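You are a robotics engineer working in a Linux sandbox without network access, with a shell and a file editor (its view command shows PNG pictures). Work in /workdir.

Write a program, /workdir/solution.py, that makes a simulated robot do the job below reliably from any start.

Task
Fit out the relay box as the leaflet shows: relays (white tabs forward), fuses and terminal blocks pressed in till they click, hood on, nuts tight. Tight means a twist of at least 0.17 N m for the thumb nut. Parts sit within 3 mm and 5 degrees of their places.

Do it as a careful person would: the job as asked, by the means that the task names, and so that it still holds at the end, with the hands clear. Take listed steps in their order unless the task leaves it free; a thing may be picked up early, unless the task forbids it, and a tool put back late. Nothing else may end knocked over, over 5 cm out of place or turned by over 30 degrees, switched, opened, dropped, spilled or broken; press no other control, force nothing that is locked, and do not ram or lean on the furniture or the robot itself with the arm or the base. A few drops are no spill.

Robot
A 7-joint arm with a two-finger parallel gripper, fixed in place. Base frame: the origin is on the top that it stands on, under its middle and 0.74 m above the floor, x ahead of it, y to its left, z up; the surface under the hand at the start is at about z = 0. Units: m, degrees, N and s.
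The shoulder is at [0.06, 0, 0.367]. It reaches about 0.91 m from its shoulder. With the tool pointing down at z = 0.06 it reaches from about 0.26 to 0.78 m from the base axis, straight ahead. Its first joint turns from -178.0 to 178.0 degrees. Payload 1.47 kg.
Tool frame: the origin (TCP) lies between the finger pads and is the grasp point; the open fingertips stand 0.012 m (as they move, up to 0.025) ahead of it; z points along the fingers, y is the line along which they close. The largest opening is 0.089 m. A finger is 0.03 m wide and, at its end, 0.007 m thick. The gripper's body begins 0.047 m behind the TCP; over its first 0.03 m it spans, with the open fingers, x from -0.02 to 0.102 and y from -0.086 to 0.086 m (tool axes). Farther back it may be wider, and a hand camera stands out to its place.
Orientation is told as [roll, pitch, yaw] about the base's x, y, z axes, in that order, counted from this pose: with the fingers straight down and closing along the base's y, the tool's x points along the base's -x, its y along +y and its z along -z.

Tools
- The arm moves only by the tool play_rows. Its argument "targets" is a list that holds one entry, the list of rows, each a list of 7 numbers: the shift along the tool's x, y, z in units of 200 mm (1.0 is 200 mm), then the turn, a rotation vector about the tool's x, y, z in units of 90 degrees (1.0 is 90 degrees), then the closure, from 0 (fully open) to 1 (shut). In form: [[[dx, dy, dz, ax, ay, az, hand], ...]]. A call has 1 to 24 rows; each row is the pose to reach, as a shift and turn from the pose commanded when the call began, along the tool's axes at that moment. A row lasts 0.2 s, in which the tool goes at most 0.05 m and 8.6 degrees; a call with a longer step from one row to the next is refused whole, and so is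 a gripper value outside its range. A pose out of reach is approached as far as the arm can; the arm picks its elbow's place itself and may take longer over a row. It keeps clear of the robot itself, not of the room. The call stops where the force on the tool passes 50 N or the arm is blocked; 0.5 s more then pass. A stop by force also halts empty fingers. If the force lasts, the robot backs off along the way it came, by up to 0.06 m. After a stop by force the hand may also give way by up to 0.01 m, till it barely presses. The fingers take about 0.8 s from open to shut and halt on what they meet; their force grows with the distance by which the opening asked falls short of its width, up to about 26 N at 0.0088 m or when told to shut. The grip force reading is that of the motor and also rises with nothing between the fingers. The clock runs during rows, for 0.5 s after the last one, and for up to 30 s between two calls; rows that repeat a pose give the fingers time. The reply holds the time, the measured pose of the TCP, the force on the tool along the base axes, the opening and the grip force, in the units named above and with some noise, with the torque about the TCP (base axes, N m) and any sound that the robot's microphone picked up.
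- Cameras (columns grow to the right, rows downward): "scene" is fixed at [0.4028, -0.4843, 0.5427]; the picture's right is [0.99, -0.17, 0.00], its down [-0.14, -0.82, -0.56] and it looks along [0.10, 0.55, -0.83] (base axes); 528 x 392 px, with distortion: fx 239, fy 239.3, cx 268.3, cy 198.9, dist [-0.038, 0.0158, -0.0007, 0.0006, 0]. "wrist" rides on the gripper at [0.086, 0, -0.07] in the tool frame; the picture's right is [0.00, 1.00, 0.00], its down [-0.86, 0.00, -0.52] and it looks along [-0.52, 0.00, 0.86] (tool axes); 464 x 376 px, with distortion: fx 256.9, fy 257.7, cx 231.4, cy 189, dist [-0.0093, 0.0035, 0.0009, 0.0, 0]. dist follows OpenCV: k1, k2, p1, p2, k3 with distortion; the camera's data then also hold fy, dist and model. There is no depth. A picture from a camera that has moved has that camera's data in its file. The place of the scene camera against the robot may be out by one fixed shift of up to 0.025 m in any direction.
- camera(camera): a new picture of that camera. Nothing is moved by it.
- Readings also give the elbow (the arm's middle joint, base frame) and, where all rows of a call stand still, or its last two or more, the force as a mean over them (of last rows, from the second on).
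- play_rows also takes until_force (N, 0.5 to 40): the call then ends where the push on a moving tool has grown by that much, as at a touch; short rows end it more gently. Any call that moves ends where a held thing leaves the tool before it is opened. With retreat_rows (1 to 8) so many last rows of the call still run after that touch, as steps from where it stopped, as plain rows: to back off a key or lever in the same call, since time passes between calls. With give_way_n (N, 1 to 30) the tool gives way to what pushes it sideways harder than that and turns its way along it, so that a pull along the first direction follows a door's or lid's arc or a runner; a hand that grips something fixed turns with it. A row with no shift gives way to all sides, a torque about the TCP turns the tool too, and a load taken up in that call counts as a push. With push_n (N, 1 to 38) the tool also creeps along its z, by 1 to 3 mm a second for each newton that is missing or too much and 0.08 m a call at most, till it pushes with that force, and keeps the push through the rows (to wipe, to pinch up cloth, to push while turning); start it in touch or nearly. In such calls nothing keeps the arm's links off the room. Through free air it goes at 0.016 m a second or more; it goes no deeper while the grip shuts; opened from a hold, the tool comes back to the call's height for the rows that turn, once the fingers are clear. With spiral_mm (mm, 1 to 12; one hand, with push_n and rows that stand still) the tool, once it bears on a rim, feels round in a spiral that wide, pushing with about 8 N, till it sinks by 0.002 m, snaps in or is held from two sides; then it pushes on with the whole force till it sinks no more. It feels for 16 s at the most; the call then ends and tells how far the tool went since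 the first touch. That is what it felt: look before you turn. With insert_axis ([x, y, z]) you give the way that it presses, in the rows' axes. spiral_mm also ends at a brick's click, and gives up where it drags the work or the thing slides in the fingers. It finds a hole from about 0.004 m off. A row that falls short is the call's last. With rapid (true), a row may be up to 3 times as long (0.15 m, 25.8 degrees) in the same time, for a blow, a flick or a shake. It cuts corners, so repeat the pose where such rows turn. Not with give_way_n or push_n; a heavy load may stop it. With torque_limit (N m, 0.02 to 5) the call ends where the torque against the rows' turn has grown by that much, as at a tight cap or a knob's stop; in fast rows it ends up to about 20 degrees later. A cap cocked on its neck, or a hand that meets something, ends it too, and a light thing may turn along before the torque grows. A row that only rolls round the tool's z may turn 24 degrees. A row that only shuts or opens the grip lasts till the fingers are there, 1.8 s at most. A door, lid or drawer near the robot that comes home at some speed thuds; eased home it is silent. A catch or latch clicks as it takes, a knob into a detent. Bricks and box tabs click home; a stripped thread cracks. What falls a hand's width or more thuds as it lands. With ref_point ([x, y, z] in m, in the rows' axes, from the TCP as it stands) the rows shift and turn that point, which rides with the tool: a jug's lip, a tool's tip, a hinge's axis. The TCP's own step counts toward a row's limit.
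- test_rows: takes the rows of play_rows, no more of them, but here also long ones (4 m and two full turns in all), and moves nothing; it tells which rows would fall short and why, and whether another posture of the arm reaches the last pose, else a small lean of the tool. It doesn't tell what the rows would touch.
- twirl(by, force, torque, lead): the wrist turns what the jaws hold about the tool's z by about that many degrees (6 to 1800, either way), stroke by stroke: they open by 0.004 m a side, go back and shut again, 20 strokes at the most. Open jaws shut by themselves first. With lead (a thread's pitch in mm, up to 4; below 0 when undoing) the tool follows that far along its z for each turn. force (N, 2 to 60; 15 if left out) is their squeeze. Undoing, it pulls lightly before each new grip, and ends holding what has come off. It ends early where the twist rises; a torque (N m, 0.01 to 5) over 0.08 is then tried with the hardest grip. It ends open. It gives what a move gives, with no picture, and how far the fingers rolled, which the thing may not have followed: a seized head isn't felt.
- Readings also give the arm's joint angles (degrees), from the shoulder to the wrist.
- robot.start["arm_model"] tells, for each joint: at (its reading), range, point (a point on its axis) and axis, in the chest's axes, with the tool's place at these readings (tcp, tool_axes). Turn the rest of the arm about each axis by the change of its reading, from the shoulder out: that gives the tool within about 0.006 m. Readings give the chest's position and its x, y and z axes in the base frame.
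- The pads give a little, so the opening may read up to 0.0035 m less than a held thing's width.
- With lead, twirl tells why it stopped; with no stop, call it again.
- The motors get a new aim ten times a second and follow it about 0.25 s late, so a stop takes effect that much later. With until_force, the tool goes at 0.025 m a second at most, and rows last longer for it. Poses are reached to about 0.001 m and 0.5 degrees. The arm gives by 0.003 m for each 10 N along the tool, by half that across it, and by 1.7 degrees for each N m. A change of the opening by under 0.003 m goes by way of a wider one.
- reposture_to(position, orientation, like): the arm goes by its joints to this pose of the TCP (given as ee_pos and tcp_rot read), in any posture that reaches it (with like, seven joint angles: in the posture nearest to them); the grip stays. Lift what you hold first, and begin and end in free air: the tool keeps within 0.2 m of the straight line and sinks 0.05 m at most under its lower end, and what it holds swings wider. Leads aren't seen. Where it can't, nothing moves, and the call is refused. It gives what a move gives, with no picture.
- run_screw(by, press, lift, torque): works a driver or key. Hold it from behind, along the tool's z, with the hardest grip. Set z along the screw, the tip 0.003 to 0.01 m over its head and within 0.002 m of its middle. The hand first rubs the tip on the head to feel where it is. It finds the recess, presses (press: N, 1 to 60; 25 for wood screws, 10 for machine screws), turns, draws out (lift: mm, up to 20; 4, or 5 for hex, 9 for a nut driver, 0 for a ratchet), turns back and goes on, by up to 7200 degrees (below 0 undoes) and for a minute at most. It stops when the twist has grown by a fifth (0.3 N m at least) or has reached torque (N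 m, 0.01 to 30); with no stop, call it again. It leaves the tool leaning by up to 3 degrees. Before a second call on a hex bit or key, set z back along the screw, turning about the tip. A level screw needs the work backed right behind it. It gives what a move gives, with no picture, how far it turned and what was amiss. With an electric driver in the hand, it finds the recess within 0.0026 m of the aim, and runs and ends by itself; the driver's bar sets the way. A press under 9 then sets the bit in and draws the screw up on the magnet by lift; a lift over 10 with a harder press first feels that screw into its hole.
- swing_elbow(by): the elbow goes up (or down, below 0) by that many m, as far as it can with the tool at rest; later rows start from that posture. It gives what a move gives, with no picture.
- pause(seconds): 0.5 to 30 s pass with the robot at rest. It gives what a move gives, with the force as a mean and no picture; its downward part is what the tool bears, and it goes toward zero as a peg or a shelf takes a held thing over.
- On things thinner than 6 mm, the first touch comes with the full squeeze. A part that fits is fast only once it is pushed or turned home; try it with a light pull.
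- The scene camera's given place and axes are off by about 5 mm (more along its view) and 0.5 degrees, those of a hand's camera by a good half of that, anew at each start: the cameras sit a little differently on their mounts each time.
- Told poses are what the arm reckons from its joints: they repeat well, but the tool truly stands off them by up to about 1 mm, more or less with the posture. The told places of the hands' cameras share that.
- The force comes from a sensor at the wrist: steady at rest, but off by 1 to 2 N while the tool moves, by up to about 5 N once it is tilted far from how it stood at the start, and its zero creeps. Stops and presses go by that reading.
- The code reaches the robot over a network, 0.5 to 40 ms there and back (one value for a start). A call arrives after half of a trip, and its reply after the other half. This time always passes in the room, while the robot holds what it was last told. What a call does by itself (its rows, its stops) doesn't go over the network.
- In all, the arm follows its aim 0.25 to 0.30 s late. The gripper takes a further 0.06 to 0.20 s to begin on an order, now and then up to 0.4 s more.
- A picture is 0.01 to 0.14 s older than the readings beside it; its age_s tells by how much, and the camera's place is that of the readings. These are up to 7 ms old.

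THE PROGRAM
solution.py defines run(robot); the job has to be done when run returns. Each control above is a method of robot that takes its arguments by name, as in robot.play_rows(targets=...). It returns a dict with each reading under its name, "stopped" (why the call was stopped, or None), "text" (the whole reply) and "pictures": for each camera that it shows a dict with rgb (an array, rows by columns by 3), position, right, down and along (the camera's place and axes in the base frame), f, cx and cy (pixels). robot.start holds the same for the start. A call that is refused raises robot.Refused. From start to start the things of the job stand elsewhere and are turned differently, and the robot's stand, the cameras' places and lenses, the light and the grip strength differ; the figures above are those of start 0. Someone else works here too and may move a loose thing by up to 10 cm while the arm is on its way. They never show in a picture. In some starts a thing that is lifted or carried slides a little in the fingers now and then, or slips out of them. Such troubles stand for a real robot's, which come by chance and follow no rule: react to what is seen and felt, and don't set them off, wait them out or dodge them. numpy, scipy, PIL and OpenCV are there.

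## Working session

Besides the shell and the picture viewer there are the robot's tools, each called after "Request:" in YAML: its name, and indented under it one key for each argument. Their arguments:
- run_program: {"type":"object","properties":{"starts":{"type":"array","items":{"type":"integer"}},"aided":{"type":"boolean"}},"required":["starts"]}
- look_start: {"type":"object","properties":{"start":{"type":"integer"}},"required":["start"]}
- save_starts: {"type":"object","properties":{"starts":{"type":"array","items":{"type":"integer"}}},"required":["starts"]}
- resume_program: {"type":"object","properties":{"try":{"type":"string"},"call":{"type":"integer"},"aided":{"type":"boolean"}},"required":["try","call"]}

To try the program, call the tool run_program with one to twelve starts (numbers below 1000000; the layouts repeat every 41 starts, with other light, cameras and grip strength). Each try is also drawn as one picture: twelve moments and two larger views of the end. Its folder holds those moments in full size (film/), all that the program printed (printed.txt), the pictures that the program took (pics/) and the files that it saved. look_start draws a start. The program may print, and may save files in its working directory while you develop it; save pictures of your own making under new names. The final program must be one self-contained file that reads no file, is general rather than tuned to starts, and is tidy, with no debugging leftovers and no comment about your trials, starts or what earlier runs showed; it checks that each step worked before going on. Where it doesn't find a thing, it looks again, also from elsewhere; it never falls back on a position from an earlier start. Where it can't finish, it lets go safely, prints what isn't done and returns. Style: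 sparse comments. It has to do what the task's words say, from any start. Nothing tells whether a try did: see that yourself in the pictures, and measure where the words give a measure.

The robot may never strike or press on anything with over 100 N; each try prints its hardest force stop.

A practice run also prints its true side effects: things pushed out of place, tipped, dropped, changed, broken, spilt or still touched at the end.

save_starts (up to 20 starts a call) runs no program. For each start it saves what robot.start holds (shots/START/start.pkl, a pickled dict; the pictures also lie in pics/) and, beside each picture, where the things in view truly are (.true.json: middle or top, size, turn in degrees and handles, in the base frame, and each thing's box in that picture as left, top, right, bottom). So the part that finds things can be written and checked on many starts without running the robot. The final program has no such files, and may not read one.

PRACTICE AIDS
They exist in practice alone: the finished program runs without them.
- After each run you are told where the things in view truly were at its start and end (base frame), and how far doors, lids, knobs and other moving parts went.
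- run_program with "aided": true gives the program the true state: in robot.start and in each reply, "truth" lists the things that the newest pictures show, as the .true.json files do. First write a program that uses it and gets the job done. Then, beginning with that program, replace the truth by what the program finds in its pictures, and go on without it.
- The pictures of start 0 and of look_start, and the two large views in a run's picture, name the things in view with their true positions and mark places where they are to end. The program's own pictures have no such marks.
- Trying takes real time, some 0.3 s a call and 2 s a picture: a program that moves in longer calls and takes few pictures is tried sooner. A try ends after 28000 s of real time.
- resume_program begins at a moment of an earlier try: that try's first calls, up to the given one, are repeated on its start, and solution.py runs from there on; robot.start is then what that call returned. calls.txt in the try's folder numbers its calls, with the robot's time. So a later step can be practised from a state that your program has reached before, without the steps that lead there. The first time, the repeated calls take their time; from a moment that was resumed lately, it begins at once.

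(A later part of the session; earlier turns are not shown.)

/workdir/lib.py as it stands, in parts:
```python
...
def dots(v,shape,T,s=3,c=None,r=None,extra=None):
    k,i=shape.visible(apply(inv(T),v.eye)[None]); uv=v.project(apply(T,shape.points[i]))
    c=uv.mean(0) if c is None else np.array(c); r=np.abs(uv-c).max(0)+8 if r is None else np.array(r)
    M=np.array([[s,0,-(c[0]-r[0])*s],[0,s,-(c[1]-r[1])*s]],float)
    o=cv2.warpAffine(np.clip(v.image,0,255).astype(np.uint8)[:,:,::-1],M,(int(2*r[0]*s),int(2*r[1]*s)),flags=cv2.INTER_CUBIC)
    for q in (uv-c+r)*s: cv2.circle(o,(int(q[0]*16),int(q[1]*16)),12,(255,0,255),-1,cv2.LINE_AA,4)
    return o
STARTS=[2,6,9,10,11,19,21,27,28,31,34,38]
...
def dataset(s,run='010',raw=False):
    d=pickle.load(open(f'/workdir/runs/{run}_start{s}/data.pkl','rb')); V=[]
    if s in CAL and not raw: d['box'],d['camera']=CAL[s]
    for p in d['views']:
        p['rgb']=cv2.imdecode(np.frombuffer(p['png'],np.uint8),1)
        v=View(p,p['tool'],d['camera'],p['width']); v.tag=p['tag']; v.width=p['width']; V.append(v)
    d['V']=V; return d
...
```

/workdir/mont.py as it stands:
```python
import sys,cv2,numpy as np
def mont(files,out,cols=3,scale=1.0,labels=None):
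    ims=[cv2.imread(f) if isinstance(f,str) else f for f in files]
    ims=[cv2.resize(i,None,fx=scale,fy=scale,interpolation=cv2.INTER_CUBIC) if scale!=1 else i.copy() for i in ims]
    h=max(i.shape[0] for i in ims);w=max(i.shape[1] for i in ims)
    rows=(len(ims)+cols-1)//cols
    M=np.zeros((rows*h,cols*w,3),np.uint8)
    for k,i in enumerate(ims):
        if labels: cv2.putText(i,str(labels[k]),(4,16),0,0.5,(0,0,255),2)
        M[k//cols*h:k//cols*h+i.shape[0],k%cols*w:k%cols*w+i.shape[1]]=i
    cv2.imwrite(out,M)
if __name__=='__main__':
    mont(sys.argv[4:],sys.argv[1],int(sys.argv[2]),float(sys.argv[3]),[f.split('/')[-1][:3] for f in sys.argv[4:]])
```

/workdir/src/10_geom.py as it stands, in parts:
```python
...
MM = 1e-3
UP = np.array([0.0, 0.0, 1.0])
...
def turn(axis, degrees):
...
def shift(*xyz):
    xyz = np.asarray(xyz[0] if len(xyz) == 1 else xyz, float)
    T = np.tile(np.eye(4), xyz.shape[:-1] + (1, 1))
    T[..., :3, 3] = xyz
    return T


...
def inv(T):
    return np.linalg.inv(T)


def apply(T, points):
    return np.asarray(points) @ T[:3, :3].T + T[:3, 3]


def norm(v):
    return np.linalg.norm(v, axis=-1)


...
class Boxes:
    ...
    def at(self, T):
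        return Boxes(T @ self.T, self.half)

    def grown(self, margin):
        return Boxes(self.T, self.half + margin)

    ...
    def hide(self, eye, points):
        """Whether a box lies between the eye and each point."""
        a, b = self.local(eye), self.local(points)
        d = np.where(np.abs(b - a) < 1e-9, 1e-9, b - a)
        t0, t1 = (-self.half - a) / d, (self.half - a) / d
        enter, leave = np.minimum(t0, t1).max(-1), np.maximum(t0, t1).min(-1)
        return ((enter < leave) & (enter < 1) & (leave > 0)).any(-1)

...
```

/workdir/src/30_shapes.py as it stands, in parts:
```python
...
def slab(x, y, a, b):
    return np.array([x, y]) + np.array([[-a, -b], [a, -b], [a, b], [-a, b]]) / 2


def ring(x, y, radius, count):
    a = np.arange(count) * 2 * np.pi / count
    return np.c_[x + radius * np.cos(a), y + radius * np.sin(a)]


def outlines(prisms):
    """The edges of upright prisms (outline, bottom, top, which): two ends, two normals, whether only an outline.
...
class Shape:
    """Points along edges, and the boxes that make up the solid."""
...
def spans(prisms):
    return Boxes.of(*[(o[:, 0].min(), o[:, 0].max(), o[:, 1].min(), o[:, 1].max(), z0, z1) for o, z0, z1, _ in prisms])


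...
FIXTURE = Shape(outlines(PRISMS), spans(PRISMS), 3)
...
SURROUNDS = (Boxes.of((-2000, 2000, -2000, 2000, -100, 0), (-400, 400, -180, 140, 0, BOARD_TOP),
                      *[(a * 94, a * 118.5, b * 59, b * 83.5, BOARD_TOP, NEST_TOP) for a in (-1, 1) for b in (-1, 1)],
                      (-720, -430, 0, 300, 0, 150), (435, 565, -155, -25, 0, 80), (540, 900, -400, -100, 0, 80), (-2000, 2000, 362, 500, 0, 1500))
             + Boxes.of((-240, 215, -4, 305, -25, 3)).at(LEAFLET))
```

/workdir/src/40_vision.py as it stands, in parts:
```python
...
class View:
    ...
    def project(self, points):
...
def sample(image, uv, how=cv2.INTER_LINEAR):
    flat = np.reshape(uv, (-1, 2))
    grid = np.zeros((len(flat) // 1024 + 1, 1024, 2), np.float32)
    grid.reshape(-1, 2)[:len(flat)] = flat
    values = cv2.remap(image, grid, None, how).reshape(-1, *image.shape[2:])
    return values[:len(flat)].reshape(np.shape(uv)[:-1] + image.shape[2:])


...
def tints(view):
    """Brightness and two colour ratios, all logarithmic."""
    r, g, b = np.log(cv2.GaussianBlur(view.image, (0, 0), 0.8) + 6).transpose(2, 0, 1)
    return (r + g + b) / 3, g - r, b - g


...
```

View /workdir/v/m.png

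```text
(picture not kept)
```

```bash
cd /workdir
cat >> lib.py <<'E'
def cut(v,X,r=36,s=1.6):
    c=v.project(np.array(X)); M=np.array([[s,0,-(c[0]-r)*s],[0,s,-(c[1]-r)*s]],float)
    return cv2.warpAffine(np.clip(v.image,0,255).astype(np.uint8)[:,:,::-1],M,(int(2*r*s),int(2*r*s)),flags=cv2.INTER_CUBIC)[::-1,::-1].copy()
E
python - <<'E'
from lib import *
ims=[]
for s in (2,6,9,21,31):
    d=dataset(s); V=sorted([v for v in d['V'] if isinstance(v.tag,tuple) and 'hood' not in v.tag[0]],key=lambda v:(v.tag[0].split()[-1],v.tag))
    for k in (0,1):
        r=[cut(v,v.tag[1],36,1.5) for v in V[k::2]]; ims+=r+[r[0]*0]*(14-len(r))
mont(ims,'v/m.png',14)
E
```

```text
(no output)
```

View /workdir/v/m.png

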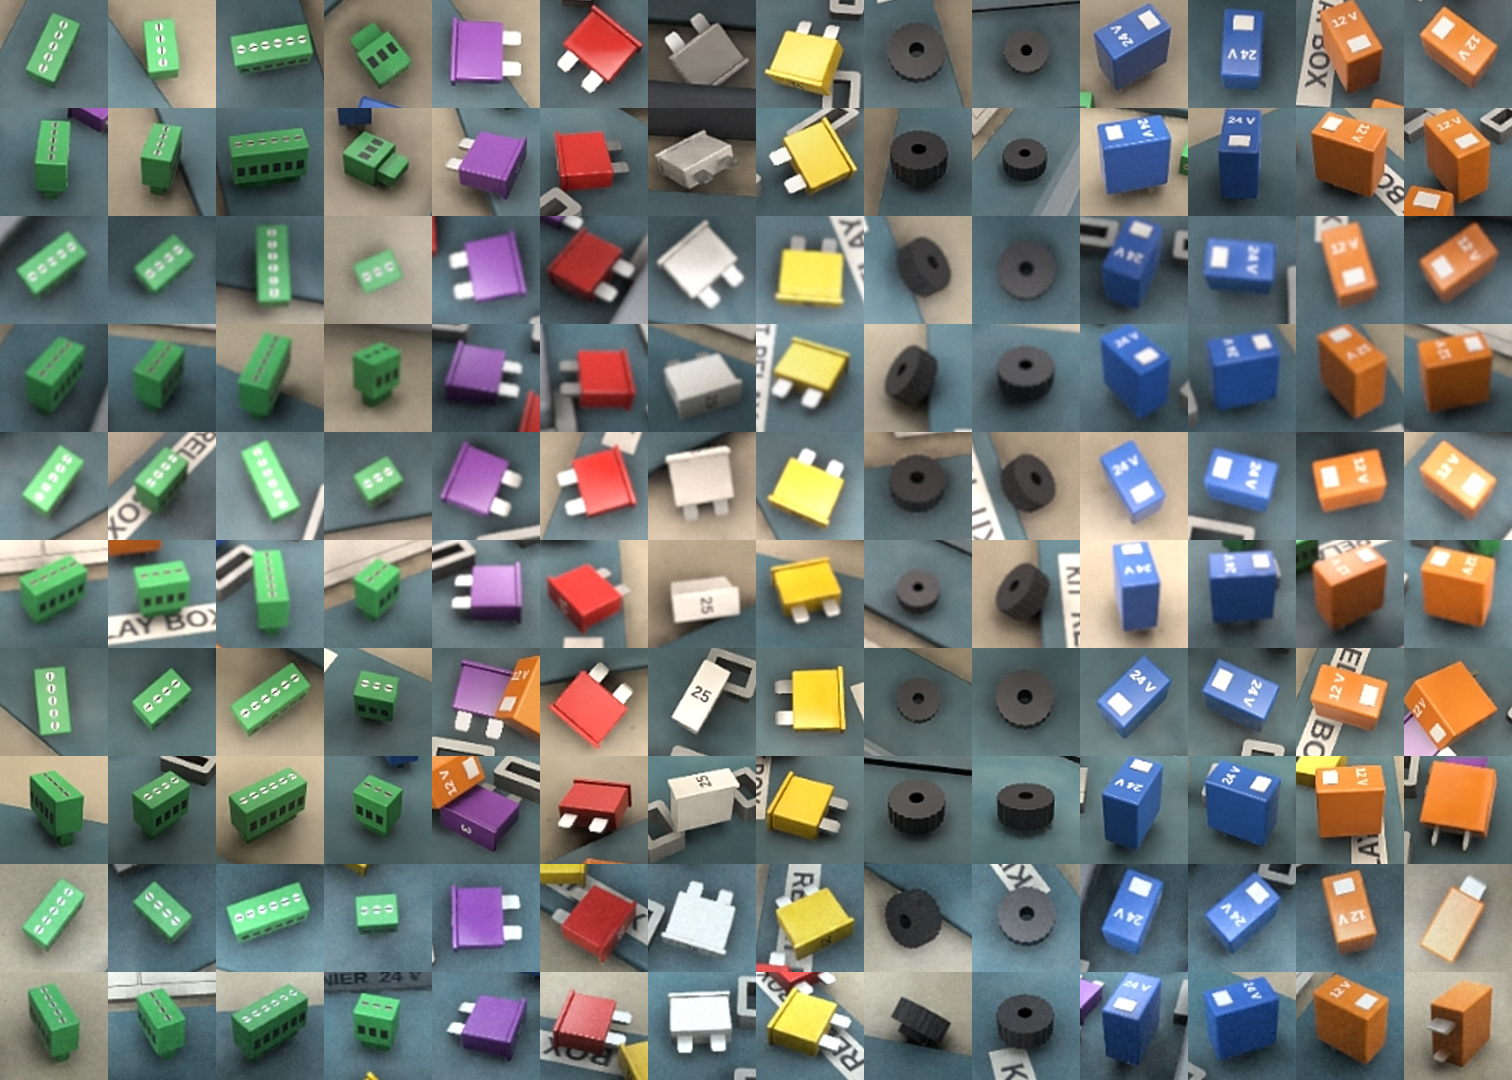

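```bash
cd /workdir && cat > t_col.py <<'E'
from lib import *
COL=dict(blue=(255,80,0),orange=(0,140,255),red=(0,0,255),yellow=(0,230,230),purple=(200,0,160),white=(255,255,255),green=(0,200,0),black=(120,120,120),teal=(140,140,0),table=(130,170,200))
A=np.zeros((800,800,3),np.uint8); B=np.zeros((800,700,3),np.uint8); out={k:[] for k in COL}
for s in STARTS:
    d=dataset(s); box=d['box']; V=d['V']
    G=np.stack(np.meshgrid(np.arange(-390,390,10),np.arange(-170,130,10),[8]),-1).reshape(-1,3)*MM
    base=np.array([(x,y,27) for x in(-100,-75,75,100) for y in(-25,0,40,60)])*MM
    w=np.median(np.concatenate([sample(v.image,v.project(apply(box,base))) for v in V[:4]]),0)
    tb=[]
    things=[t for t in d['truth'] if 'size' in t and t['size'][0]<.05]
    C=np.array([t['centre'] for t in things])
    for v in V:
        if v.tag=='leaflet': continue
        T=np.dstack(tints(v))
        uv=v.project(apply(box,G)); ok=(sample(v.free,uv,0)>0)&~FIXTURE.solid.grown(.004).hide(apply(inv(box),v.eye),G)
        px=sample(T,uv[ok]); px=px[(px[:,1]>.1)&(px[:,1]<.5)&(px[:,2]>-.05)&(px[:,2]<.25)]
        v.ref=np.median(px,0) if len(px)>10 else None; v.px=px; v.TT=T
        if v.ref is not None: tb.append(v.ref)
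    ref=np.median(tb,0); print(s,w,np.diff(np.log(w)),ref,np.std(tb,0))
    for v in V:
        if v.tag=='leaflet': continue
        T=v.TT-ref*[1,1,1]+[0,.25,.07]
        out['teal'].append(v.px[::40]-ref+[0,.25,.07])
        Q=apply(box,np.stack(np.meshgrid(np.arange(-100,400,40),np.arange(-260,-190,30),[0]),-1).reshape(-1,3)*MM); uv=v.project(Q); out['table'].append(sample(T,uv[sample(v.free,uv,0)>0])[::4])
        for t in things:
            c=np.array(t['centre']); n=t['name']; k='green' if 'block' in n else 'black' if 'nut' in n else n.split()[0]
            uv=v.project(c+np.random.randn(6,3)*.002)
            if (sample(v.free,uv,0)>0).all() and norm(c-v.eye)<.45 and not (FIXTURE.solid+SURROUNDS[2:]).at(box).hide(v.eye,c+.005*UP): out[k].append(sample(T,uv))
for k in COL:
    p=np.concatenate(out[k]); out[k]=p
    for l,a,b in p[:2500]:
        cv2.circle(A,(int(480+a*260),int(440-b*260)),1,COL[k],-1)
        cv2.circle(B,(int(np.hypot(a,b)*400),int(400-l*260)),1,COL[k],-1)
cv2.circle(A,(480,440),6,(255,0,255),1)
cv2.imwrite('v/m.png',np.hstack([A,B])); pickle.dump(out,open('col.pkl','wb'))
E
python t_col.py
```

```text
2 [169.01 167.18 168.94] [-0.01  0.01] [4.84 0.2  0.05] [0.1  0.01 0.  ]
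6 [180.74 183.36 191.83] [0.01 0.05] [4.82 0.23 0.07] [0.12 0.02 0.  ]
9 [214.26 209.1  210.11] [-0.02  0.  ] [5.   0.18 0.04] [0.1  0.02 0.  ]
10 [177.72 179.75 187.18] [0.01 0.04] [4.89 0.23 0.07] [0.09 0.02 0.  ]
11 [166.66 167.13 166.2 ] [ 0.   -0.01] [4.78 0.22 0.03] [0.11 0.02 0.  ]
19 [184.62 188.18 191.45] [0.02 0.02] [4.93 0.23 0.05] [0.08 0.01 0.  ]
21 [175.1  173.81 169.42] [-0.01 -0.03] [4.85 0.2  0.01] [0.06 0.02 0.  ]
27 [167.75 170.8  176.58] [0.02 0.03] [4.82 0.23 0.07] [0.1  0.01 0.  ]
28 [194.65 193.78 189.08] [-0.   -0.02] [5.05 0.21 0.02] [0.08 0.02 0.  ]
31 [166.53 177.32 187.54] [0.06 0.06] [4.91 0.27 0.09] [0.12 0.01 0.  ]
34 [174.38 174.13 179.93] [-0.    0.03] [4.9  0.21 0.07] [0.12 0.01 0.  ]
38 [178.9  178.29 181.8 ] [-0.    0.02] [4.85 0.21 0.06] [0.09 0.02 0.  ]
```

View /workdir/v/m.png

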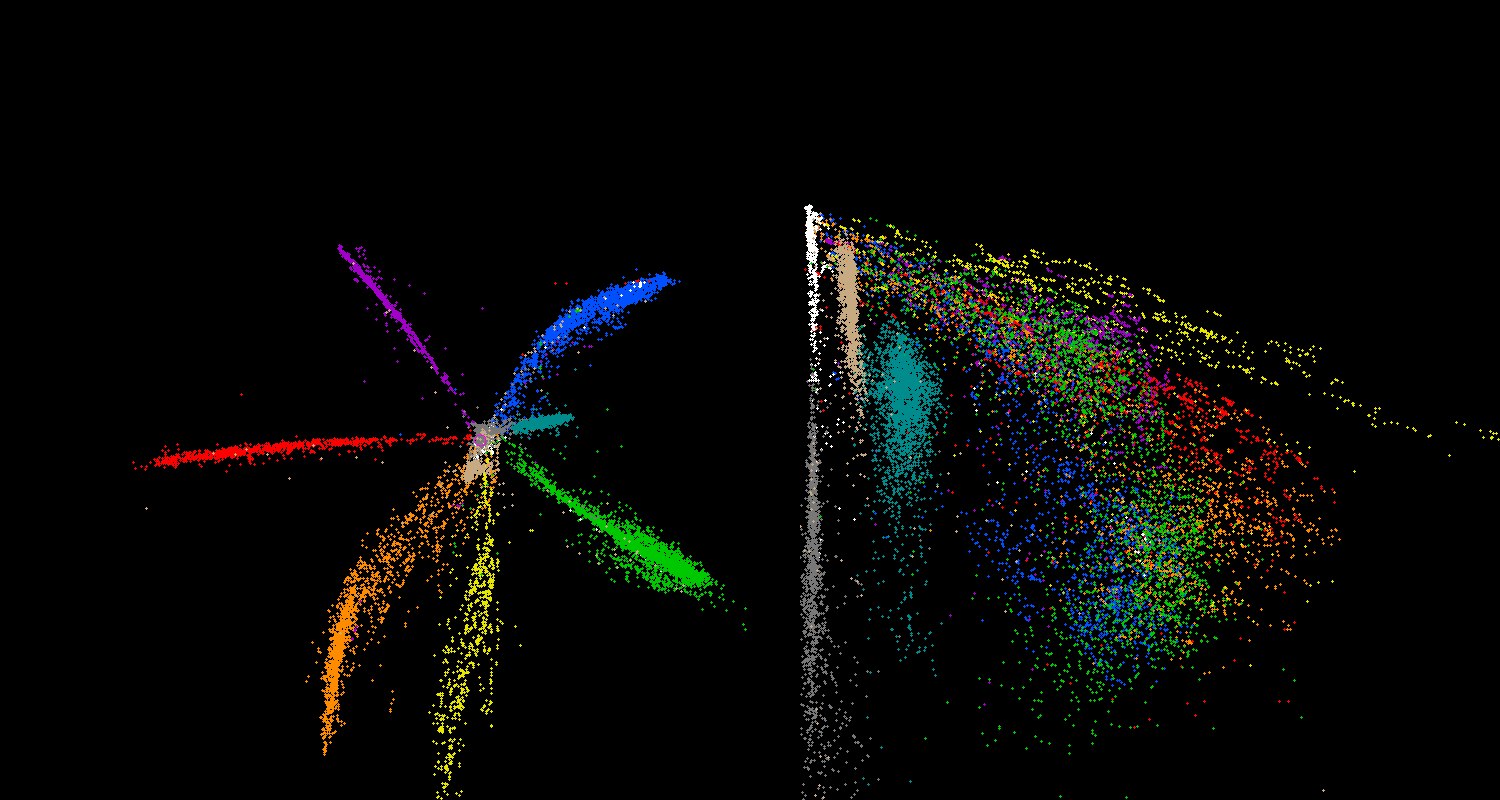

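```bash
cd /workdir && python - <<'E'
from lib import *
ims=[]
for s in (2,10,27,34):
    d=dataset(s); V=[v for v in d['V'] if isinstance(v.tag,tuple) and 'hood' in v.tag[0]]
    t=[t for t in d['truth'] if 'hood' in t['name']][0]; T=shift(*t['centre'][:2],.008)@turn('z',t['yaw'])
    P=[(slab(0,0,208,102),0,49,'tsb'),(slab(0,0,50,11),49,71,'tsb')]+[(ring(x,0,3.5,8),48,49,'t') for x in(-87,87)]
    for v in V: ims.append(dots(v,Shape(outlines(P),spans(P),5),T,1.3,v.project(apply(T,[0,0,.04])),(145,135)))
mont(ims,'v/m.png',4)
E
```

```text
(no output)
```

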